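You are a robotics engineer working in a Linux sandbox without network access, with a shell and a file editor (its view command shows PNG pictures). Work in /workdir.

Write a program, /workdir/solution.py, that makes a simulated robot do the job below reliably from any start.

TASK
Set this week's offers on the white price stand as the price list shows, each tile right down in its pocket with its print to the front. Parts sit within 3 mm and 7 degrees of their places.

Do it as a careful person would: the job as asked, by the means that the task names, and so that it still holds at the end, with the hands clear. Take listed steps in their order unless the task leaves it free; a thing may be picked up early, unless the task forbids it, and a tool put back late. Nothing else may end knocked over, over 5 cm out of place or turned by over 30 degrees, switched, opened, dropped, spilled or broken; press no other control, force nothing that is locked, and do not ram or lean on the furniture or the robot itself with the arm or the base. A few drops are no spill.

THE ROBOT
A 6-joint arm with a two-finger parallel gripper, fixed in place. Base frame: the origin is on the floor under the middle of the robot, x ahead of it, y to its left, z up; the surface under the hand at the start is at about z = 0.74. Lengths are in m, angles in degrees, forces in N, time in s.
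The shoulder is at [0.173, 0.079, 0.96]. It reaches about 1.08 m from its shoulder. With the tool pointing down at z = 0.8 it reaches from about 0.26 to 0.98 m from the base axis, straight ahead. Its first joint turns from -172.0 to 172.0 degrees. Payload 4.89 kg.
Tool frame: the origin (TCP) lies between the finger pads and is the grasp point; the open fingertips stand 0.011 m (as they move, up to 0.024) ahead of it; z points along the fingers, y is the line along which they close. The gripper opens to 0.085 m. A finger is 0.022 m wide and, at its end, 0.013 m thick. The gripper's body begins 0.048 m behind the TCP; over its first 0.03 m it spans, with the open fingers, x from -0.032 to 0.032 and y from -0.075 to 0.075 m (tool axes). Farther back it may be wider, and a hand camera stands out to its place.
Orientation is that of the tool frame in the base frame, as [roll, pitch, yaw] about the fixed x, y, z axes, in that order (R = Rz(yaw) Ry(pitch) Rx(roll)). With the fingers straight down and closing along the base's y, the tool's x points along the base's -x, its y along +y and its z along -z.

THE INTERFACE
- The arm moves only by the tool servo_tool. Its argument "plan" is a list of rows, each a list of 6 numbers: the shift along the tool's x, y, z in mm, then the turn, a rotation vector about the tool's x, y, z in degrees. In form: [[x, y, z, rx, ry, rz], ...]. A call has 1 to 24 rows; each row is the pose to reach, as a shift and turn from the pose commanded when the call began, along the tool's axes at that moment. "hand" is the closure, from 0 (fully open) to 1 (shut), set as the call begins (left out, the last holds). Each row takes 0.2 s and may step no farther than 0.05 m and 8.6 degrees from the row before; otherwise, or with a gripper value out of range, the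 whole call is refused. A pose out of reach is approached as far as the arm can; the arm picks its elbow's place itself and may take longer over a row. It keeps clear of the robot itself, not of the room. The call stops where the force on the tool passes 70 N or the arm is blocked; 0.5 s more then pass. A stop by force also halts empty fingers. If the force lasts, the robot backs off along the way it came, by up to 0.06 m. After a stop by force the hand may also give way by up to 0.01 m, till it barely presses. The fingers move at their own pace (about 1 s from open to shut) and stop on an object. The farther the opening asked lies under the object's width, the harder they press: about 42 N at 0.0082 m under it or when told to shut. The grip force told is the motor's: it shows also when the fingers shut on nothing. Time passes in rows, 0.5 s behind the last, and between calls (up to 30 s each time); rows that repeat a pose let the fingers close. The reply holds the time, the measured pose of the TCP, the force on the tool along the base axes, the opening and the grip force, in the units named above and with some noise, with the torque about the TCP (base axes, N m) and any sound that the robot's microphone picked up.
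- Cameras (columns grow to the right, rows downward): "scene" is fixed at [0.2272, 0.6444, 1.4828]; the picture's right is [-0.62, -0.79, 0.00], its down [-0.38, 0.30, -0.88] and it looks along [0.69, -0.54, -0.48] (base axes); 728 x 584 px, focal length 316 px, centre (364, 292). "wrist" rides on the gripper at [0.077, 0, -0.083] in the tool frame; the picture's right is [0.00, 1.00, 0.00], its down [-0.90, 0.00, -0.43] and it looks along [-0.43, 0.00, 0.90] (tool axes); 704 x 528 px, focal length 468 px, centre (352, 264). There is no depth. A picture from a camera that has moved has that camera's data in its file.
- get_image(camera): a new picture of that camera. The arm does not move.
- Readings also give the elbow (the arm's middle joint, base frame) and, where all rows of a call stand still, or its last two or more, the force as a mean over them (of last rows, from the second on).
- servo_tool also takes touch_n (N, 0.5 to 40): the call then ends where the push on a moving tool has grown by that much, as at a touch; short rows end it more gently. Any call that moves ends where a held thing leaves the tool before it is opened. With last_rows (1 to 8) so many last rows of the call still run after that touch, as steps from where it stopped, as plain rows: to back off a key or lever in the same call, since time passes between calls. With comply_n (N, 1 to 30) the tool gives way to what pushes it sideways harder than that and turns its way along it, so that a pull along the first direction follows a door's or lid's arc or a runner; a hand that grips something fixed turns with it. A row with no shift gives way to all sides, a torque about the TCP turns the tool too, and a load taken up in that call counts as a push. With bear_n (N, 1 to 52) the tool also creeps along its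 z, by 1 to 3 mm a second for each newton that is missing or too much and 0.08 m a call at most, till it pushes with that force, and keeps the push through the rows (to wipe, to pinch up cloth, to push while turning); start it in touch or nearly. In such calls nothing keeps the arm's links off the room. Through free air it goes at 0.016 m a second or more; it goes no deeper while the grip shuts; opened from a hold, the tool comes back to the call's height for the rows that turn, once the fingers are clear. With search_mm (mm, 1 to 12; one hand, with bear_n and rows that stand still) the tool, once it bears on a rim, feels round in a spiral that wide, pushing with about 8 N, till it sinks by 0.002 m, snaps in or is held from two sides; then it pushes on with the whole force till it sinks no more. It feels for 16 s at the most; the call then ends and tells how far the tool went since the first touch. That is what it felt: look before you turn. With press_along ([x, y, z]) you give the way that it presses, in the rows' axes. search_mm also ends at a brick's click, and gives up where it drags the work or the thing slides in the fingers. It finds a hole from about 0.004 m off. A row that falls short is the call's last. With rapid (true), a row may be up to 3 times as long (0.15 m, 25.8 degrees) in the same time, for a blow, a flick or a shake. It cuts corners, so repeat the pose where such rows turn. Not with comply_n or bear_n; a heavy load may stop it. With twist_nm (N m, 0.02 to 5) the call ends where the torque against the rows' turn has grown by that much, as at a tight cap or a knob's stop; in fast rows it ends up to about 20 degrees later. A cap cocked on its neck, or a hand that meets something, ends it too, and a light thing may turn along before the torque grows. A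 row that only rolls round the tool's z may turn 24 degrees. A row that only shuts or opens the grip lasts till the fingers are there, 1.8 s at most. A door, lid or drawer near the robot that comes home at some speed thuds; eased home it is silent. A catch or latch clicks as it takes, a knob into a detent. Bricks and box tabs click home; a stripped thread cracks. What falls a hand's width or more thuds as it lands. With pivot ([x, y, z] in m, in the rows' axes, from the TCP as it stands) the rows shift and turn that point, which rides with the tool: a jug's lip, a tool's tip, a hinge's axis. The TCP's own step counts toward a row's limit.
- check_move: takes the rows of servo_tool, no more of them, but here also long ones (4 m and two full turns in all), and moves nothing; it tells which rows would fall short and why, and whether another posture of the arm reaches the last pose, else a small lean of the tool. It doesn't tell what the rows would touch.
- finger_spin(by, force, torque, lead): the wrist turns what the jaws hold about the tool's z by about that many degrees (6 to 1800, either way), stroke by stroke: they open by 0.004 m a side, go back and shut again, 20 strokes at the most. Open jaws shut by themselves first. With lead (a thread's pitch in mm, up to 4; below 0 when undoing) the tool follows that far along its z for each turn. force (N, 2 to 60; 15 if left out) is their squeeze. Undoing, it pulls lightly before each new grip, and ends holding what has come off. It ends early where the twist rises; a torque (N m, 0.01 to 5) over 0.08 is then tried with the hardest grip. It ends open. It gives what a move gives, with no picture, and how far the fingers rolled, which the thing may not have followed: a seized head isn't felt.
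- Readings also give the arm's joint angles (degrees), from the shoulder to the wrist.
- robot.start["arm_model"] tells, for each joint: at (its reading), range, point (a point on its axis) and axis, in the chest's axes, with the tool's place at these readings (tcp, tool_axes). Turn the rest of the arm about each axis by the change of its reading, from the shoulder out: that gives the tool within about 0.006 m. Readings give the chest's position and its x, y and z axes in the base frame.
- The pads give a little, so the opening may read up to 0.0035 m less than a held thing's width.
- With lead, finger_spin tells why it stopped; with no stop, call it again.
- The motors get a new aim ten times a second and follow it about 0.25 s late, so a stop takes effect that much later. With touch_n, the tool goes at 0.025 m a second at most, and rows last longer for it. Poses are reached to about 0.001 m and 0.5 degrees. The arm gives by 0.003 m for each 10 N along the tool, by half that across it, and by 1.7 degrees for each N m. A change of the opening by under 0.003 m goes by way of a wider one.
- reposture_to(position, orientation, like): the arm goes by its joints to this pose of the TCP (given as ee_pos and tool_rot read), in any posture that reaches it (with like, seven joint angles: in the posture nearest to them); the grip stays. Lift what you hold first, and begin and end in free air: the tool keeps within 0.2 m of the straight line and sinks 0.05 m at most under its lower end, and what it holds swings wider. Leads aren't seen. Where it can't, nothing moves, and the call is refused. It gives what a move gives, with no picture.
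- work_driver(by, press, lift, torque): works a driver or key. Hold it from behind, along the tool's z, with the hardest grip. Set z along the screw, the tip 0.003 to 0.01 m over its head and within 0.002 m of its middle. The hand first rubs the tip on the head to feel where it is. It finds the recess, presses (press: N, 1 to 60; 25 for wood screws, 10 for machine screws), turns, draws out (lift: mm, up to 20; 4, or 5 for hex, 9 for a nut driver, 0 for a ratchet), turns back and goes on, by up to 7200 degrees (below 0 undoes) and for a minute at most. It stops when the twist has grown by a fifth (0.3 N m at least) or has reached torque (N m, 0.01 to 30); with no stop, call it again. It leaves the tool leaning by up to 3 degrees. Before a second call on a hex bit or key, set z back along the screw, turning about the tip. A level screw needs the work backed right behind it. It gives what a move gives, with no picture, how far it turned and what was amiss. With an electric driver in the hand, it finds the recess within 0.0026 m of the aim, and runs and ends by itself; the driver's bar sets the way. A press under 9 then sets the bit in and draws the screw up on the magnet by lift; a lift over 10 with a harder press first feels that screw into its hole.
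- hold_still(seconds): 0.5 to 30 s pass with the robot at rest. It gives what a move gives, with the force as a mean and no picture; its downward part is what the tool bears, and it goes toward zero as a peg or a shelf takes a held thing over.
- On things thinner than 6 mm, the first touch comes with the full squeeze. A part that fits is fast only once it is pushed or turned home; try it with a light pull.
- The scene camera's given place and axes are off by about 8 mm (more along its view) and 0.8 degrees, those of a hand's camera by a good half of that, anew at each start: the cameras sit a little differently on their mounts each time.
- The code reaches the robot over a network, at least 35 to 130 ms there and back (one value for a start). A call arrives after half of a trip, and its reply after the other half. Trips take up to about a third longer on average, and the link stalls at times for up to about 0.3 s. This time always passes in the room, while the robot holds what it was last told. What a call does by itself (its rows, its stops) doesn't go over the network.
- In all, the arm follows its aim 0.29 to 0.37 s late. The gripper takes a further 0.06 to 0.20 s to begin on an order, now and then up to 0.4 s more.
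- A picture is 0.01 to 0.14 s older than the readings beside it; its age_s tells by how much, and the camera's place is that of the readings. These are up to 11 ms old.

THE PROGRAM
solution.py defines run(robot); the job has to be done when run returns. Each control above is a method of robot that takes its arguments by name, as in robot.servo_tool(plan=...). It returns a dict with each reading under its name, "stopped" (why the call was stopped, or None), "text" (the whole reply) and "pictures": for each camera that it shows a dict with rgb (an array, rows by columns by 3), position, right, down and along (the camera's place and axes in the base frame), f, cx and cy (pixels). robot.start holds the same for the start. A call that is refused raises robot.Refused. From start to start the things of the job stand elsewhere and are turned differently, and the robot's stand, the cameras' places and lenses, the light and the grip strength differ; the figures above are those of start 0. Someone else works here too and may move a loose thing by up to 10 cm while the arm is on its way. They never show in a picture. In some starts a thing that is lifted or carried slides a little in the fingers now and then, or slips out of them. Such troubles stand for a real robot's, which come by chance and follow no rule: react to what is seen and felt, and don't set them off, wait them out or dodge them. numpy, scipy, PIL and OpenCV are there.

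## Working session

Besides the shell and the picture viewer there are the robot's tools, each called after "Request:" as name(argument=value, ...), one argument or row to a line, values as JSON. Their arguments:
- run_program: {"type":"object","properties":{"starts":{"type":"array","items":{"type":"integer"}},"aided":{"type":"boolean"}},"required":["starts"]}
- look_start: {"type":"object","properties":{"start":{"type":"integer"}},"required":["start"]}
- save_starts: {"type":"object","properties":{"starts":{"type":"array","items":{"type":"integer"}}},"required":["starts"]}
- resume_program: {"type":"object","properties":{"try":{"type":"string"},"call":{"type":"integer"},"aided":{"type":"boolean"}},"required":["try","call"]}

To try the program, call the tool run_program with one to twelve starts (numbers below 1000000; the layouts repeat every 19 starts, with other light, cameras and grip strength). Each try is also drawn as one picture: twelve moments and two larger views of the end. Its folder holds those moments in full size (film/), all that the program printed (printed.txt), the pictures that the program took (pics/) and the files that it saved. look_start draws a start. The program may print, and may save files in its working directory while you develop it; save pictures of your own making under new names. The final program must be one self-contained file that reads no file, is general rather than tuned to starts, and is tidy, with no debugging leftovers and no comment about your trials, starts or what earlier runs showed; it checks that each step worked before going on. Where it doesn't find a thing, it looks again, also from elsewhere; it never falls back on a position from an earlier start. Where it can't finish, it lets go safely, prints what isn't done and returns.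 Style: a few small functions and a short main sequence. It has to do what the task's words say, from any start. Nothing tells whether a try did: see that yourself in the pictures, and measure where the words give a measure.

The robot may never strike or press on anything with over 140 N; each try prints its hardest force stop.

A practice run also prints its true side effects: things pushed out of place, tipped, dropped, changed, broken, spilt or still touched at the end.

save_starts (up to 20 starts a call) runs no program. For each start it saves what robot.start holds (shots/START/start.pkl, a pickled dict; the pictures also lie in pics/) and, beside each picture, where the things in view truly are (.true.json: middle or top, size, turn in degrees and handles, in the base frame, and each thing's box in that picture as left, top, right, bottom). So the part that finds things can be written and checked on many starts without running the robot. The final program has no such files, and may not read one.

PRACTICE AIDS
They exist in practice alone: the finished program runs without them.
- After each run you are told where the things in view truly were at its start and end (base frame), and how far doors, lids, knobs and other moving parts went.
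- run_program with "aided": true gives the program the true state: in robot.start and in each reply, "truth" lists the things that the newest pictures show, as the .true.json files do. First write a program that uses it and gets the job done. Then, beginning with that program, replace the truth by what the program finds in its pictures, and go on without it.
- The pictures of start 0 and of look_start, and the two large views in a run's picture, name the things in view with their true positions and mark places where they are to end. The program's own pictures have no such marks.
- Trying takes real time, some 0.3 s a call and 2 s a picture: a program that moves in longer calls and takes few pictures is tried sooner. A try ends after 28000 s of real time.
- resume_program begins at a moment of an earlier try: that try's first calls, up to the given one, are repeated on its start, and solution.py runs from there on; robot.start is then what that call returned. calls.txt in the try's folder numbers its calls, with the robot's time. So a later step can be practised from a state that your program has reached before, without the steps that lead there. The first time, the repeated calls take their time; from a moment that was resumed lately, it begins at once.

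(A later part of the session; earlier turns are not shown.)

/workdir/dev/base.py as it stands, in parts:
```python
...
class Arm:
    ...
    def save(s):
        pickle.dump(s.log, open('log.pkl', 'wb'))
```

```bash
cd /workdir; ls runs/004_start0 runs/004_start0/pics | head -30; head -c 3500 runs/004_start0/printed.txt | tail -c 1100; echo; grep -n "^go" runs/004_start0/printed.txt | head -9; head -20 runs/004_start0/calls.txt | cut -c1-200; python3 -c "
import pickle,numpy as np
from PIL import Image
L=pickle.load(open('runs/004_start0/log.pkl','rb'))
print(L[0].keys(), L[0]['pictures']['wrist'].keys()); print(L[0]['text'][:700]); print(L[3]['pictures']['wrist']['position'],L[3]['pictures']['wrist']['along'],L[3]['ee_pos'])
for k in (0,12):
  M=Image.new('RGB',(704*4,528*3))
  for i,r in enumerate(L[k:k+12]): M.paste(Image.fromarray(r['pictures']['wrist']['rgb']),(704*(i%4),528*(i//4)))
  M.resize((2112,1188)).save(f'pics/a{k}.png')
"
```

```text
runs/004_start0:
calls.txt
film
film.png
log.pkl
pics
printed.txt
solution.py

runs/004_start0/pics:
000_scene.json
000_scene.png
000_wrist.json
000_wrist.png
002_wrist.json
002_wrist.png
004_wrist.json
004_wrist.png
006_wrist.json
006_wrist.png
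009_wrist.json
009_wrist.png
011_wrist.json
011_wrist.png
013_wrist.json
013_wrist.png
016_wrist.json
016_wrist.png
018_wrist.json
018_wrist.png
 1.0719] err mm [-0.72  0.1  -1.44] [-0.2 -0.1  0. ] None [] [-38.4, 4.5, 0.0, 96.0, 100.4, 90.2, -38.4]
go [ 0.5889 -0.2146  0.9907] err mm [0.89 1.78 0.7 ] [ 0.4  0.1 -0.1] None [] [-35.6, 12.1, 0.0, 99.1, 111.1, 89.6, -30.5]
go [ 0.5862 -0.1682  1.0449] err mm [2.92 0.26 0.34] [-0.2  0.1 -0. ] None [] [-31.5, 7.9, 0.0, 96.0, 103.9, 90.2, 18.5]
go [ 0.6337 -0.1532  1.0449] err mm [-2.47 -1.42  0.14] [-0.2 -0.1  0.2] None [] [-28.3, 12.9, 0.0, 89.9, 102.6, 90.0, 66.6]
go [ 0.6264 -0.236   0.9944] err mm [-1.52 -2.17 -0.33] [0.47 0.1  0.09] None [] [-42.0, 21.3, 0.0, 85.6, 95.0, 73.9, 51.3]
go [ 0.6778 -0.1762  1.0449] err mm [2.06 3.08 0.94] [-0.1  0.3 -0.1] None [] [-27.5, 20.0, 0.0, 80.5, 100.3, 90.3, 112.6]
go [ 0.6499 -0.2199  1.0236] err mm [-1.31 -0.78 -0.14] [ 0.43 -0.    0.19] None [] [-29.5, 31.2, 0.0, 64.8, 75.7, 98.5, -23.1]
go [ 0.4788 -0.2049  0.9972] err mm [-0.4  -0.35 -0.43] [-0.37  0.2   0.27] None [] [-52.9, -12.5, 0.0, 131.5, 136.7, 71.8, -45.2]
go [ 0.5782 -0.2598  1.0449] err mm [ 1.04 -1.78 -0.46] [ 0.1 -0.1 -0.1] None [] [-40.0, 11.5, 0.0, 91.7, 103.1, 90.1, -
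2:go [ 0.55   -0.218   1.0719] err mm [-0.72  0.1  -1.44] [-0.2 -0.1  0. ] None [] [-38.4, 4.5, 0.0, 96.0, 100.4, 90.2, -38.4]
3:go [ 0.5889 -0.2146  0.9907] err mm [0.89 1.78 0.7 ] [ 0.4  0.1 -0.1] None [] [-35.6, 12.1, 0.0, 99.1, 111.1, 89.6, -30.5]
4:go [ 0.5862 -0.1682  1.0449] err mm [2.92 0.26 0.34] [-0.2  0.1 -0. ] None [] [-31.5, 7.9, 0.0, 96.0, 103.9, 90.2, 18.5]
5:go [ 0.6337 -0.1532  1.0449] err mm [-2.47 -1.42  0.14] [-0.2 -0.1  0.2] None [] [-28.3, 12.9, 0.0, 89.9, 102.6, 90.0, 66.6]
6:go [ 0.6264 -0.236   0.9944] err mm [-1.52 -2.17 -0.33] [0.47 0.1  0.09] None [] [-42.0, 21.3, 0.0, 85.6, 95.0, 73.9, 51.3]
7:go [ 0.6778 -0.1762  1.0449] err mm [2.06 3.08 0.94] [-0.1  0.3 -0.1] None [] [-27.5, 20.0, 0.0, 80.5, 100.3, 90.3, 112.6]
8:go [ 0.6499 -0.2199  1.0236] err mm [-1.31 -0.78 -0.14] [ 0.43 -0.    0.19] None [] [-29.5, 31.2, 0.0, 64.8, 75.7, 98.5, -23.1]
9:go [ 0.4788 -0.2049  0.9972] err mm [-0.4  -0.35 -0.43] [-0.37  0.2   0.27] None [] [-52.9, -12.5, 0.0, 131.5, 136.7, 71.8, -45.2]
10:go [ 0.5782 -0.2598  1.0449] err mm [ 1.04 -1.78 -0.46] [ 0.1 -0.1 -0.1] None [] [-40.0, 11.5, 0.0, 91.7, 103.1, 90.1, -80.0]
1 1.5 s servo_tool
2 1.5 s get_image
3 2.8 s servo_tool
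4 2.9 s get_image
5 4.7 s servo_tool
6 4.8 s get_image
7 6.7 s servo_tool
8 6.7 s get_image
9 8.0 s servo_tool
10 8.0 s get_image
11 10.1 s servo_tool
12 10.2 s get_image
13 14.2 s servo_tool
14 14.3 s get_image
15 16.1 s servo_tool
16 16.2 s get_image
17 18.3 s servo_tool
18 18.3 s get_image
19 20.0 s servo_tool
20 22.9 s servo_tool
dict_keys(['stopped', 'text', 'taken', 'truth', 'pictures', 'tag']) dict_keys(['position', 'right', 'down', 'along', 'f', 'cx', 'cy', 'age_s', 'rgb'])
takenTraceback (most recent call last):
  File "<string>", line 5, in <module>
    print(L[0].keys(), L[0]['pictures']['wrist'].keys()); print(L[0]['text'][:700]); print(L[3]['pictures']['wrist']['position'],L[3]['pictures']['wrist']['along'],L[3]['ee_pos'])
                                                                                                                                                                    ~~~~^^^^^^^^^^
KeyError: 'ee_pos'
```

View /workdir/pics/a0.png

```text
The path /workdir/pics/a0.png does not exist. Please provide a valid path.
```

View /workdir/pics/a12.png

```text
The path /workdir/pics/a12.png does not exist. Please provide a valid path.
```

```bash
cd /workdir; python3 -c "
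import pickle,numpy as np
from PIL import Image
L=pickle.load(open('runs/004_start0/log.pkl','rb'))
print(repr(L[3]['pictures']['wrist']['position']),L[3]['pictures']['wrist']['along'],L[3]['pictures']['wrist']['f'])
for k in (0,12):
  M=Image.new('RGB',(704*4,528*3))
  for i,r in enumerate(L[k:k+12]): M.paste(Image.fromarray(r['pictures']['wrist']['rgb']),(704*(i%4),528*(i//4)))
  M.resize((2112,1188)).save(f'pics/a{k}.png')
"
```

```text
array([ 0.6373, -0.079 ,  1.1279]) [-0.0393 -0.4253 -0.9042] 467.6
```

View /workdir/pics/a0.png

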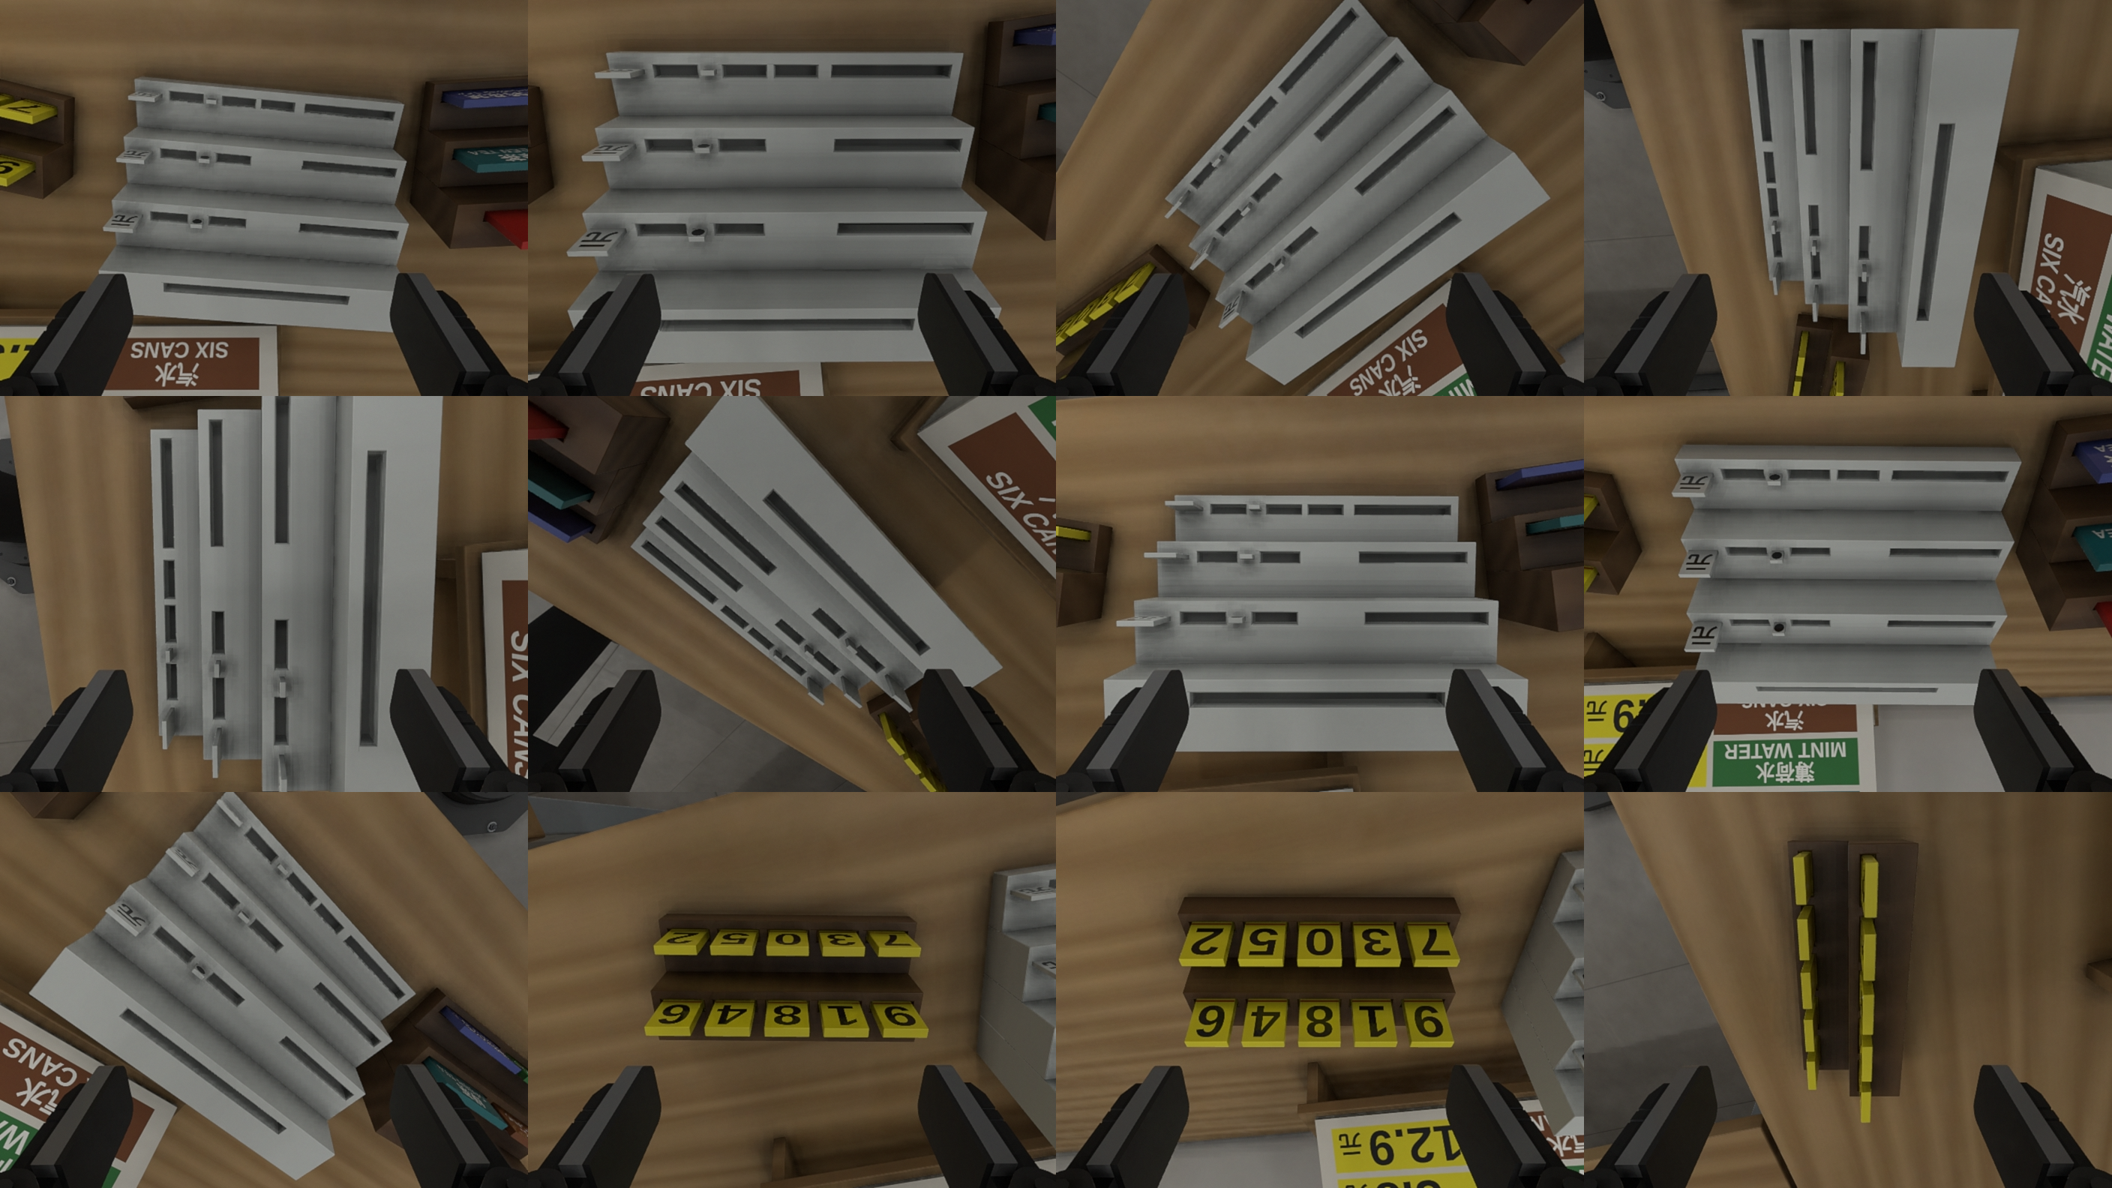

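View /workdir/pics/a12.png

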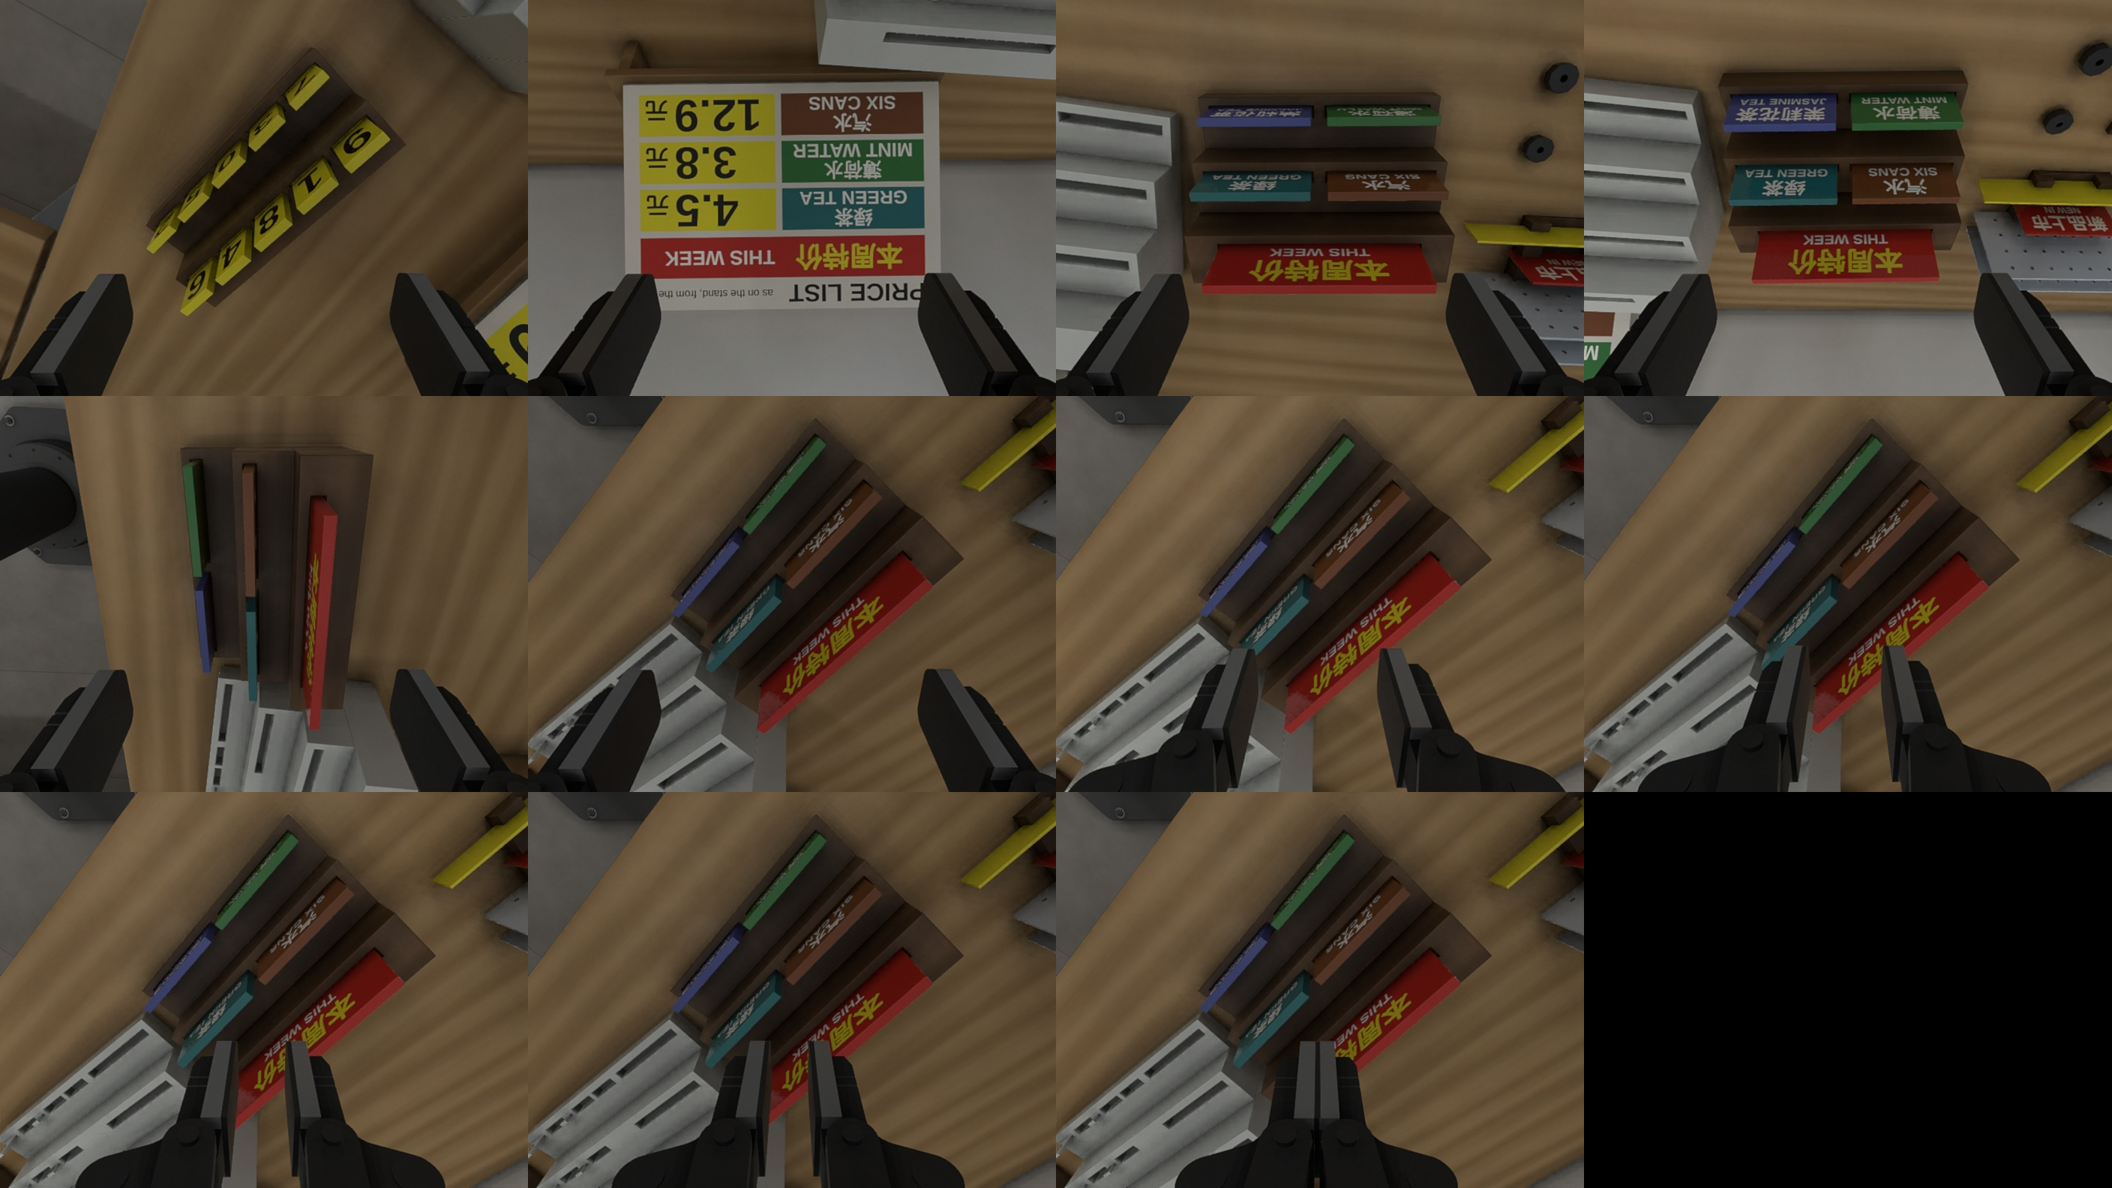

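```bash
cd /workdir; cat > dev/base.py <<'E'
import pickle
import numpy as np
from scipy.spatial.transform import Rotation as Rot

CAM_P = np.array([0.077, 0, -0.083])
def pose_of(r):
    return np.array(r['ee_pos'], float), Rot.from_euler('xyz', r['tool_rot'], degrees=True).as_matrix()
def down(az, tilt=0):
    a = np.radians(az); x = np.array([np.cos(a), np.sin(a), 0]); z = np.array([0, 0, -1.])
    R = np.column_stack([x, np.cross(z, x), z])
    return R @ Rot.from_euler('y', -tilt, degrees=True).as_matrix()
class Arm:
    def __init__(s, robot):
        s.robot = robot; s.r = robot.start; s.log = []; s.cmd = pose_of(s.r)
    def err(s):
        p1, R1 = pose_of(s.r); p, R = s.cmd
        return str(np.round((p1 - p) * 1000, 1)) + str(np.round(Rot.from_matrix(R1.T @ R).as_rotvec(degrees=True), 1))
    def go(s, p, R, step=0.04, settle=2, **kw):
        for _ in range(4):
            p0, R0 = s.cmd
            d = R0.T @ (np.array(p) - p0); w = Rot.from_matrix(R0.T @ R).as_rotvec(degrees=True)
            n = int(max(1, np.ceil(np.linalg.norm(d) / step), np.ceil(np.linalg.norm(w) / 8)))
            m = min(n, 24)
            rows = [list(np.r_[d * 1000, w] * k / n) for k in range(1, m + 1)]
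            s.r = s.robot.servo_tool(plan=rows, **kw)
            s.cmd = (p0 + R0 @ d * m / n, R0 @ Rot.from_rotvec(w * m / n, degrees=True).as_matrix())
            if n <= 24: break
        out = [s.err()]
        for _ in range(settle):
            s.r = s.robot.hold_still(seconds=0.5); out.append(s.err())
        print('go', np.round(p, 3), *out, s.r['stopped'])
        return s.r
    def snap(s, tag, cam='wrist'):
        r = s.robot.get_image(camera=cam)
        r['tag'] = tag; r['reading'] = s.r
        s.log.append(r)
        return r
    def view(s, target, dist, az, tilt=0):
        R = down(az, tilt)
        c = np.array(target) - dist * (R @ [-0.4305, 0, 0.9026])
        s.go(c - R @ CAM_P, R)
    def save(s):
        pickle.dump(s.log, open('log.pkl', 'wb'))
E
cat dev/base.py > solution.py; cat >> solution.py <<'E'
def run(robot):
    a = Arm(robot)
    T = {t['name']: t for t in robot.start['truth']}
    st = T['price stand']; S = np.r_[st['centre'][:2], 0.83]; f = (st['yaw'] - 90) % 360
    a.go([0.5, -0.25, 1.08], down(180))
    for az, dist, tilt in [(0, .36, 0), (0, .27, -22), (-45, .33, 0), (-90, .33, 0), (-90, .27, -20), (-135, .33, 0), (0, .33, 20), (45, .33, 0), (90, .3, -10)]:
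        a.view(S, dist, f + az, tilt); r = a.snap('stand')
    u = np.array([np.cos(np.radians(st['yaw'])), np.sin(np.radians(st['yaw'])), 0]); v = np.cross([0, 0, 1], u)
    for du, dv in ((0.05, 0.014), (-0.09, 0.014)):
        a.view(S + du * u + dv * v + [0, 0, 0.02], 0.19, f, -25); a.snap('stand')
    a.go([0.5, -0.3, 1.08], down(180))
    T.update({t['name']: t for t in a.log[0]['truth']})
    t = T.get('number eight tile') or T['number zero tile']; f = (t['yaw'] - 90) % 360
    for az, dist, tilt in [(0, .3, 0), (0, .28, 25), (-90, .25, 0), (-45, .25, 0)]:
        a.view(np.r_[t['centre'][:2], 0.81], dist, f + az, tilt); a.snap('digits')
    a.go([0.5, -0.3, 1.08], down(180))
    a.view([0.9, -0.4, 0.95], 0.5, 180, 35); a.snap('list')
    t = T['offer header']; f = (t['yaw'] - 90) % 360
    for az, dist, tilt in [(0, .3, 0), (0, .33, 20), (-90, .3, 0), (-45, .3, 0)]:
        a.view([t['centre'][0] - 0.04, t['centre'][1], 0.84], dist, f + az, tilt); a.snap('names')
    a.save()
E
```

```text
(no output)
```

Request:
run_program(
  starts=[0,1,14],
  aided=true,
)

```text
start 0: the program ran to its end; ended at 97 s after 89 calls; force stops 0; side effects: none; picture: runs/005_start0/film.png
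truly, at the start (base frame, m): price stand middle [0.628, -0.218, 0.816], turned -95.0 degrees; six cans nameplate middle [0.575, 0.134, 0.822], turned -87.0 degrees; number one tile middle [0.582, -0.515, 0.822], turned -104.0 degrees; number two tile middle [0.5, -0.633, 0.78], turned -104.0 degrees; number nine tile middle [0.593, -0.471, 0.822], turned -104.0 degrees; mint water nameplate middle [0.525, 0.131, 0.78], turned -87.0 degrees; number three tile middle [0.533, -0.502, 0.78], turned -104.0 degrees; number eight tile middle [0.57, -0.558, 0.822], turned -104.0 degrees; green tea nameplate middle [0.581, 0.024, 0.822], turned -87.0 degrees; number four tile middle [0.559, -0.602, 0.822], turned -104.0 degrees; number five tile middle [0.511, -0.59, 0.78], turned -104.0 degrees; offer header middle [0.628, 0.082, 0.869], turned -87.0 degrees; number seven tile middle [0.544, -0.459, 0.78], turned -104.0 degrees; number zero tile middle [0.522, -0.546, 0.78], turned -104.0 degrees; digit holder middle [0.557, -0.555, 0.774], turned -104.0 degrees; number six tile middle [0.548, -0.646, 0.822], turned -104.0 degrees
truly, at the end (base frame, m): price stand middle [0.628, -0.218, 0.816], turned -95.0 degrees; six cans nameplate middle [0.575, 0.134, 0.822], turned -87.0 degrees; number one tile middle [0.582, -0.515, 0.822], turned -104.0 degrees; number two tile middle [0.5, -0.633, 0.78], turned -104.0 degrees; number nine tile middle [0.593, -0.471, 0.822], turned -104.0 degrees; mint water nameplate middle [0.525, 0.131, 0.78], turned -87.0 degrees; number three tile middle [0.533, -0.502, 0.78], turned -104.0 degrees; number eight tile middle [0.57, -0.558, 0.822], turned -104.0 degrees; green tea nameplate middle [0.581, 0.024, 0.822], turned -87.0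 degrees; number four tile middle [0.559, -0.602, 0.822], turned -104.0 degrees; number five tile middle [0.511, -0.59, 0.78], turned -104.0 degrees; offer header middle [0.628, 0.082, 0.869], turned -87.0 degrees; name holder middle [0.589, 0.08, 0.795], turned -87.0 degrees; jasmine tea nameplate middle [0.531, 0.021, 0.78], turned -87.0 degrees; thumb nut middle [0.558, 0.305, 0.747], turned 90.0 degrees; thumb nut middle [0.488, 0.305, 0.747], turned 90.0 degrees
 -0.1  0.7][-0.2  0.2 -0.1] [ 0.3 -0.1  0.7][-0.2  0.2 -0.1] None
go [ 0.634 -0.153  1.045] [-1.1 -0.6 -1.2][-0.3  0.1 -0. ] [-1.  -0.8 -1.1][-0.2  0.1  0.1] [-1.  -0.8 -1.2][-0.2  0.1  0.1] None
go [ 0.626 -0.236  0.994] [ 0.7  0.9 -0.6][-0.  -0.1 -0.2] [ 0.5  1.2 -0.8][ 0.  -0.  -0.1] [ 0.6  1.2 -0.7][ 0.  -0.  -0.1] None
go [ 0.678 -0.176  1.045] [-0.3 -0.2 -0.5][-0.1 -0.2 -0.1] [-0.3 -0.3 -0.4][-0.1 -0.2  0. ] [-0.3 -0.3 -0.4][-0.1 -0.2  0. ] None
go [ 0.494 -0.206  1.01 ] [ 0.1  1.  -0.4][-0.1  0.1  0.1] [ 0.   0.9 -0.5][-0.1  0.1 -0. ] [ 0.   0.9 -0.6][-0.1  0.1 -0. ] None
go [ 0.578 -0.26   1.045] [ 0.4 -0.9 -0.2][-0.  -0.  -0.1] [ 0.3 -0.8  0.2][-0.  -0.  -0.1] [ 0.3 -0.8  0.2][-0.  -0.  -0.1] None
go [ 0.626 -0.237  1.024] [ 0.2 -0.8  0.5][ 0.2 -0.1 -0. ] [ 0.1 -0.8  0.6][ 0.1 -0.1 -0.1] [ 0.1 -0.8  0.6][ 0.1 -0.1 -0.1] None
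go [ 0.671 -0.272  0.932] [-0.2  0.  -0.3][ 0.  -0.3 -0.1] [-0.3  0.  -0.2][ 0.1 -0.3 -0. ] [-0.3  0.  -0.3][ 0.1 -0.3 -0. ] None
go [ 0.683 -0.132  0.932] [ 1.2  1.1 -0.4][-0.1 -0.3  0. ] [ 1.2  0.8 -0.5][ 0.1 -0.3 -0. ] [ 1.2  0.8 -0.4][ 0.1 -0.3 -0. ] None
go [ 0.5  -0.3   1.08] [-1.3  0.   2. ][ 0.2  0.1 -0.2] [-2.  -0.7  1.9][ 0.1  0.  -0.2] [-2.  -0.6  1.9][ 0.1  0.  -0.2] None
go [ 0.519 -0.545  0.998] [-0.7 -1.2 -0.1][ 0.1 -0.1  0.2] [-0.6 -0.8  0. ][ 0.  -0.   0.2] [-0.6 -0.7  0. ][ 0.  -0.   0.2] None
go [ 0.462 -0.531  0.945] [-0.5 -1.6  1.6][-0.2  0.1 -0. ] [-0.4 -1.4  1.4][-0.1  0.1 -0. ] [-0.4 -1.4  1.4][-0.1  0.1 -0. ] None
go [ 0.577 -0.528  0.953] [-0.3 -1.1 -0.4][-0.1 -0.1 -0.2] [-0.3 -1.1 -0.1][-0.1 -0.  -0.2] [-0.3 -1.1 -0.1][-0.1 -0.  -0.2] None
go [ 0.554 -0.532  0.953] [0.1 0.4 0.1][ 0.1 -0.   0.1] [0.2 0.5 0.1][ 0.1  0.  -0. ] [0.2 0.5 0.1][ 0.1  0.  -0. ] None
go [ 0.5  -0.3   1.08] [-0.8  0.1 -2.1][-0.3 -0.1  0.2] [-0.6 -0.3 -2.2][-0.2 -0.1  0.1] [-0.6 -0.3 -2.2][-0.2 -0.1  0.1] None
go [ 0.576 -0.4    1.172] [ 0.7 -1.1 -0.3][ 0.  -0.4  0.2] [ 0.7 -0.9 -0.1][-0.1 -0.2  0.2] [ 0.7 -0.9 -0.1][-0.1 -0.2  0.2] None
go [0.536 0.079 1.028] [ 1.2  1.9 -1.8][-0.1 -0.  -0.2] [ 1.1  1.8 -1.7][ 0.1  0.1 -0.2] [ 1.1  1.7 -1.7][ 0.1  0.1 -0.2] None
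go [0.454 0.075 1.02 ] [ 0.5  1.4 -0.4][-0.1 -0.1 -0.2] [ 0.9  1.6 -0.6][-0.1 -0.3 -0.2] [ 0.9  1.6 -0.6][-0.1 -0.3 -0.2] None
go [0.585 0.134 1.028] [0.9 1.3 0.6][ 0.2  0.1 -0.2] [0.8 1.1 0.6][ 0.3  0.  -0.1] [0.8 1.1 0.6][ 0.3  0.  -0.1] None
go [0.549 0.117 1.028] [ 0.3 -0.5 -0.3][ 0.1 -0.1  0.2] [ 0.8 -0.2 -0.2][ 0.1 -0.1  0.1] [ 0.8 -0.2 -0.1][ 0.1 -0.1  0.1] None

start 1: the program ran to its end; ended at 103 s after 89 calls; force stops 0; side effects: none; picture: runs/005_start1/film.png
truly, at the start (base frame, m): price stand middle [0.621, -0.166, 0.816], turned -87.0 degrees; six cans nameplate middle [0.692, 0.218, 0.822], turned -88.0 degrees; number one tile middle [0.671, -0.457, 0.822], turned -88.0 degrees; number two tile middle [0.625, -0.594, 0.78], turned -88.0 degrees; number nine tile middle [0.67, -0.412, 0.822], turned -88.0 degrees; mint water nameplate middle [0.642, 0.217, 0.78], turned -88.0 degrees; number three tile middle [0.621, -0.459, 0.78], turned -88.0 degrees; number eight tile middle [0.672, -0.502, 0.822], turned -88.0 degrees; green tea nameplate middle [0.696, 0.108, 0.822], turned -88.0 degrees; number four tile middle [0.674, -0.547, 0.822], turned -88.0 degrees; number five tile middle [0.624, -0.549, 0.78], turned -88.0 degrees; offer header middle [0.744, 0.165, 0.869], turned -88.0 degrees; jasmine tea nameplate middle [0.646, 0.107, 0.78], turned -88.0 degrees; name holder middle [0.705, 0.164, 0.795], turned -88.0 degrees
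truly, at the end (base frame, m): price stand middle [0.621, -0.166, 0.816], turned -87.0 degrees; six cans nameplate middle [0.692, 0.218, 0.822], turned -88.0 degrees; number one tile middle [0.671, -0.457, 0.822], turned -88.0 degrees; number two tile middle [0.625, -0.594, 0.78], turned -88.0 degrees; number nine tile middle [0.67, -0.412, 0.822], turned -88.0 degrees; mint water nameplate middle [0.642, 0.217, 0.78], turned -88.0 degrees; number three tile middle [0.621, -0.459, 0.78], turned -88.0 degrees; number eight tile middle [0.672, -0.502, 0.822], turned -88.0 degrees; green tea nameplate middle [0.696, 0.108, 0.822], turned -88.0 degrees; number four tile middle [0.674, -0.547, 0.822], turned -88.0 degrees; number five tile middle [0.624, -0.549, 0.78], turned -88.0 degrees; offer header middle [0.744, 0.165, 0.869], turned -88.0 degrees; name holder middle [0.705, 0.164, 0.795], turned -88.0 degrees; jasmine tea nameplate middle [0.646, 0.107, 0.78], turned -88.0 degrees; thumb nut middle [0.608, 0.355, 0.747], turned 90.0 degrees; pegboard panel middle [0.769, 0.42, 0.8], turned -90.0 degrees
.122  1.045] [ 0.2 -0.   0.4][ 0.1 -0.   0. ] [ 0.4 -0.1  0.3][ 0.  -0.1 -0.1] [ 0.3 -0.   0.3][ 0.  -0.1 -0.1] None
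go [ 0.618 -0.101  1.045] [ 0.9 -0.5 -0.4][-0.1  0.2  0.1] [ 0.7 -0.6 -0.5][-0.1  0.2  0.3] [ 0.8 -0.6 -0.5][-0.1  0.2  0.3] None
go [ 0.622 -0.184  0.994] [1.4 0.3 0.3][0.1 0.1 0. ] [1.3 0.5 0.5][0.1 0.2 0. ] [1.3 0.5 0.4][0.1 0.2 0. ] None
go [ 0.665 -0.118  1.045] [ 0.7 -1.  -0.6][ 0.1 -0.1 -0.2] [ 0.7 -1.  -0.7][ 0.1 -0.2 -0.1] [ 0.7 -1.  -0.7][ 0.1 -0.2 -0.1] None
go [ 0.487 -0.173  1.01 ] [-0.3 -0.5  0.2][0.  0.4 0.1] [-0.2 -0.5  0.4][-0.   0.3 -0.1] [-0.2 -0.5  0.4][-0.   0.3 -0.1] None
go [ 0.577 -0.214  1.045] [-1. -3.  0.][-0.1  0.2  0.2] [-1.1 -2.9  0.1][-0.1  0.3  0.1] [-1.1 -2.9  0.1][-0.1  0.3  0.1] None
go [ 0.622 -0.185  1.024] [ 0.3  0.  -0.2][0.2 0.1 0. ] [ 0.2  0.  -0.1][ 0.2  0.1 -0.1] [ 0.2  0.  -0.1][ 0.2  0.1 -0.1] None
go [ 0.671 -0.213  0.932] [-0.8 -0.3  1. ][ 0.1 -0.1 -0. ] [-0.8 -0.3  1. ][ 0.2 -0.   0.1] [-0.8 -0.3  1. ][ 0.2 -0.   0.1] None
go [ 0.663 -0.074  0.932] [-1.  -0.9  2.2][-0.2 -0.   0. ] [-1.  -1.3  2.3][ 0. -0.  0.] [-1.  -1.3  2.2][ 0. -0.  0.] None
go [ 0.5  -0.3   1.08] [ 1.8  0.4 -0.1][0.1 0.2 0. ] [ 2.1  0.8 -0.2][-0.1 -0.   0. ] [ 2.1  0.8 -0.2][-0.1 -0.   0. ] None
go [ 0.62  -0.504  0.998] [ 1.1 -3.   1.6][-0.2 -0.  -0.1] [ 1.1 -2.9  1.7][-0.2 -0.  -0.1] [ 1.1 -2.9  1.7][-0.2 -0.  -0.1] None
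go [ 0.561 -0.506  0.945] [ 1.  -2.7  1.1][-0.  -0.2 -0.1] [ 1.2 -2.6  1. ][-0.  -0.3 -0.1] [ 1.2 -2.6  1.1][-0.  -0.3 -0.1] None
go [ 0.671 -0.471  0.953] [-0.5 -0.2  0.7][-0.1  0.2 -0.1] [-0.5 -0.4  0.8][0.  0.2 0.1] [-0.5 -0.4  0.8][0.  0.2 0.1] None
go [ 0.65  -0.481  0.953] [-0.1 -1.1  0.1][0.1 0.2 0. ] [-0.1 -1.  -0. ][ 0.1  0.2 -0.1] [-0.1 -1.   0. ][ 0.1  0.2 -0.1] None
go [ 0.5  -0.3   1.08] [ 2.   0.8 -1.6][0.1 0.1 0.1] [ 2.   0.7 -1.5][0.1 0.1 0. ] [ 2.   0.7 -1.6][0.1 0.1 0. ] None
go [ 0.576 -0.4    1.172] [-0.9 -1.5 -1.7][ 0.  -0.3 -0.1] [-0.8 -1.2 -1.3][0. 0. 0.] [-0.8 -1.2 -1.4][ 0.  -0.1  0. ] None
go [0.652 0.163 1.028] [-1.   1.7 -1.1][-0.2 -0.   0. ] [-1.   1.6 -1.1][-0.1  0.1 -0. ] [-1.   1.6 -1.1][-0.1  0.1 -0. ] None
go [0.569 0.16  1.02 ] [-1.8 -0.1  0.9][ 0.1  0.2 -0.1] [-1.5 -0.1  0.9][-0.   0.1  0. ] [-1.5 -0.1  0.9][-0.   0.1  0. ] None
go [0.702 0.217 1.028] [ 0.3 -0.9 -1.1][0.  0.1 0.1] [ 0.3 -0.9 -1.1][0.  0.1 0.1] [ 0.3 -0.9 -1.1][0.  0.1 0.1] None
go [0.666 0.201 1.028] [ 0.1 -0.7 -0.2][-0.2  0.3 -0.1] [ 0.  -0.7 -0.2][-0.2  0.3 -0.2] [ 0.  -0.7 -0.2][-0.2  0.3 -0.2] None

start 14: the program ran to its end; ended at 101 s after 89 calls; force stops 0; side effects: none; picture: runs/005_start14/film.png
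truly, at the start (base frame, m): price stand middle [0.655, -0.169, 0.816], turned -81.0 degrees; six cans nameplate middle [0.599, 0.209, 0.822], turned -107.0 degrees; number one tile middle [0.549, -0.45, 0.822], turned -81.0 degrees; number two tile middle [0.521, -0.591, 0.78], turned -81.0 degrees; number nine tile middle [0.542, -0.405, 0.822], turned -81.0 degrees; mint water nameplate middle [0.551, 0.223, 0.78], turned -107.0 degrees; number three tile middle [0.5, -0.458, 0.78], turned -81.0 degrees; number eight tile middle [0.556, -0.494, 0.822], turned -81.0 degrees; green tea nameplate middle [0.567, 0.103, 0.822], turned -107.0 degrees; number four tile middle [0.563, -0.539, 0.822], turned -81.0 degrees; number five tile middle [0.514, -0.546, 0.78], turned -81.0 degrees; offer header middle [0.631, 0.141, 0.869], turned -107.0 degrees; number seven tile middle [0.493, -0.413, 0.78], turned -81.0 degrees; number zero tile middle [0.507, -0.502, 0.78], turned -81.0 degrees; digit holder middle [0.543, -0.496, 0.774], turned -81.0 degrees; number six tile middle [0.571, -0.583, 0.822], turned -81.0 degrees
truly, at the end (base frame, m): price stand middle [0.655, -0.169, 0.816], turned -81.0 degrees; six cans nameplate middle [0.599, 0.209, 0.822], turned -107.0 degrees; number one tile middle [0.549, -0.45, 0.822], turned -81.0 degrees; number two tile middle [0.521, -0.591, 0.78], turned -81.0 degrees; number nine tile middle [0.542, -0.405, 0.822], turned -81.0 degrees; mint water nameplate middle [0.551, 0.223, 0.78], turned -107.0 degrees; number three tile middle [0.5, -0.458, 0.78], turned -81.0 degrees; number eight tile middle [0.556, -0.494, 0.822], turned -81.0 degrees; green tea nameplate middle [0.567, 0.103, 0.822], turned -107.0 degrees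; number four tile middle [0.563, -0.539, 0.822], turned -81.0 degrees; number five tile middle [0.514, -0.546, 0.78], turned -81.0 degrees; offer header middle [0.631, 0.141, 0.869], turned -107.0 degrees; name holder middle [0.593, 0.153, 0.795], turned -107.0 degrees; jasmine tea nameplate middle [0.519, 0.118, 0.78], turned -107.0 degrees; thumb nut middle [0.538, 0.355, 0.747], turned 90.0 degrees; thumb nut middle [0.608, 0.355, 0.747], turned 90.0 degrees
 [-0.1  0.8  0.1][ 0.1  0.2 -0.2] [ 0.2  0.4 -0.2][ 0.1  0.2 -0.2] [ 0.2  0.5 -0.2][ 0.1  0.2 -0.2] None
go [ 0.645 -0.105  1.045] [0.3 0.5 0. ][ 0.2  0.1 -0.1] [0.2 0.2 0.1][0.2 0.1 0. ] [0.2 0.2 0.1][0.2 0.1 0. ] None
go [ 0.658 -0.187  0.994] [-0.7  1.4 -0.2][-0.1  0.1  0.1] [-0.9  1.6 -0. ][-0.1  0.2  0.1] [-0.9  1.6 -0. ][-0.1  0.2  0.1] None
go [ 0.693 -0.116  1.045] [ 0.5  0.4 -1.1][-0.   0.1 -0.1] [ 0.5  0.3 -1.2][-0.1 -0.  -0.1] [ 0.5  0.3 -1.1][-0.1 -0.  -0.1] None
go [ 0.522 -0.19   1.01 ] [-0.2  0.7  0.7][ 0.   0.1 -0. ] [-0.   0.8  0.3][ 0.1  0.  -0.1] [-0.1  0.8  0.3][ 0.1  0.  -0.1] None
go [ 0.617 -0.222  1.045] [-0.6 -0.1  0.3][ 0.3  0.1 -0.1] [-0.6 -0.1  0.4][ 0.2  0.1 -0.2] [-0.6 -0.1  0.3][ 0.2  0.1 -0.2] None
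go [ 0.658 -0.188  1.024] [ 0.5  0.  -0.5][-0.1 -0.1  0.1] [ 0.5 -0.1 -0.6][-0.1  0.   0.2] [ 0.5 -0.1 -0.6][-0.1  0.   0.2] None
go [ 0.709 -0.211  0.932] [0.6 0.6 0.4][ 0.  -0.  -0.1] [0.6 0.6 0.4][0.1 0.1 0. ] [0.6 0.6 0.4][0.1 0.1 0. ] None
go [ 0.687 -0.073  0.932] [ 0.7  0.  -1.1][-0.1  0.1 -0. ] [ 0.7 -0.3 -1.1][0.1 0.1 0. ] [ 0.7 -0.3 -1.1][0.1 0.1 0. ] None
go [ 0.5  -0.3   1.08] [-0.5 -1.   0.5][0.1 0.1 0. ] [-0.3 -0.8  0.4][0. 0. 0.] [-0.3 -0.8  0.4][0. 0. 0.] None
go [ 0.504 -0.502  0.998] [-0.6 -2.3 -0.4][-0.1  0.   0.1] [-0.5 -1.9 -0.1][-0.2  0.   0.1] [-0.5 -1.9 -0.2][-0.2  0.   0.1] None
go [ 0.446 -0.511  0.945] [-0.6 -0.2  0.6][-0.2  0.1  0.3] [-0.5 -0.2  0.6][-0.1  0.   0.3] [-0.5 -0.2  0.6][-0.1  0.   0.3] None
go [ 0.551 -0.464  0.953] [-0.1  0.9 -0.2][-0.1  0.1 -0.2] [-0.   0.8 -0. ][-0.1  0.1 -0.1] [-0.   0.8 -0. ][-0.1  0.1 -0.1] None
go [ 0.531 -0.476  0.953] [-0.   0.3  0.6][0.1 0.2 0. ] [-0.   0.4  0.3][ 0.1  0.1 -0.1] [-0.   0.4  0.3][ 0.1  0.1 -0.1] None
go [ 0.5  -0.3   1.08] [-1.5  0.7  0.2][-0.1  0.  -0. ] [-1.3  0.5  0.2][ 0.1 -0.1 -0.1] [-1.3  0.5  0.1][ 0.1 -0.1 -0.1] None
go [ 0.576 -0.4    1.172] [-0.3 -0.9 -0.4][-0.2 -0.  -0.1] [-0.3 -0.6 -0.4][-0.2  0.   0. ] [-0.3 -0.7 -0.4][-0.2  0.   0. ] None
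go [0.541 0.156 1.028] [-2.3  1.2  0.1][-0.3  0.1 -0.2] [-2.3  0.9  0.2][-0.2  0.1 -0.2] [-2.3  0.9  0.2][-0.2  0.1 -0.2] None
go [0.462 0.18  1.02 ] [ 0.7 -1.   0.3][ 0.2  0.  -0.2] [ 1.1 -0.9  0.3][ 0.2 -0.1 -0.1] [ 1.1 -0.9  0.3][ 0.2 -0.1 -0.1] None
go [0.606 0.191 1.028] [ 0.4 -0.3  0.9][-0.2  0.1  0.1] [ 0.3 -0.3  1. ][-0.1  0.1  0.1] [ 0.3 -0.3  0.9][-0.1  0.1  0.1] None
go [0.567 0.187 1.028] [-0.4 -0.5  0.3][0.1 0.1 0. ] [-0.3 -0.5  0.2][-0.   0.1 -0.1] [-0.3 -0.5  0.2][-0.   0.1 -0.1] None
```

```bash
cd /workdir; cat > dev/rect.py <<'E'
import pickle,numpy as np,cv2
L=pickle.load(open('runs/005_start0/log.pkl','rb'))
def proj(p,X):
    d=X-p['position']; z=d@p['along']; return np.stack([p['cx']+p['f']*(d@p['right'])/z,p['cy']+p['f']*(d@p['down'])/z],-1)
c=np.array([0.628,-0.218,0]);a=np.radians(-95);u=np.array([np.cos(a),np.sin(a),0]);v=np.cross([0,0,1],u)
out=[]
p=L[1]['pictures']['wrist']
for k in range(3,-1,-1):
    U,V=np.meshgrid(np.arange(-150,150,1/6),np.arange(-100+50*k+35,-100+50*k-6,-1/6))
    X=c+U[...,None]*u/1000+V[...,None]*v/1000+[0,0,0.766+0.042*k]
    q=proj(p,X).astype('f4')-0.5
    im=cv2.remap(p['rgb'],q[...,0],q[...,1],cv2.INTER_CUBIC)
    for x in range(-150,150,10):
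        cv2.line(im,((x+150)*6,0),((x+150)*6,10),(255,0,0)); cv2.putText(im,str(x),((x+150)*6-12,24),0,0.4,(255,255,0))
    for y in range(-5,35,5):
        cv2.line(im,(0,(35-y)*6),(20,(35-y)*6),(255,0,0)); cv2.putText(im,str(y),(22,(35-y)*6+4),0,0.4,(255,255,0))
    out.append(im)
z=cv2.resize(L[9]['pictures']['wrist']['rgb'][180:330,150:510],None,fx=5,fy=5,interpolation=cv2.INTER_CUBIC)
cv2.imwrite('pics/a.png',np.vstack(out+[z])[...,::-1])
E
python3 dev/rect.py
```

```text
(no output)
```

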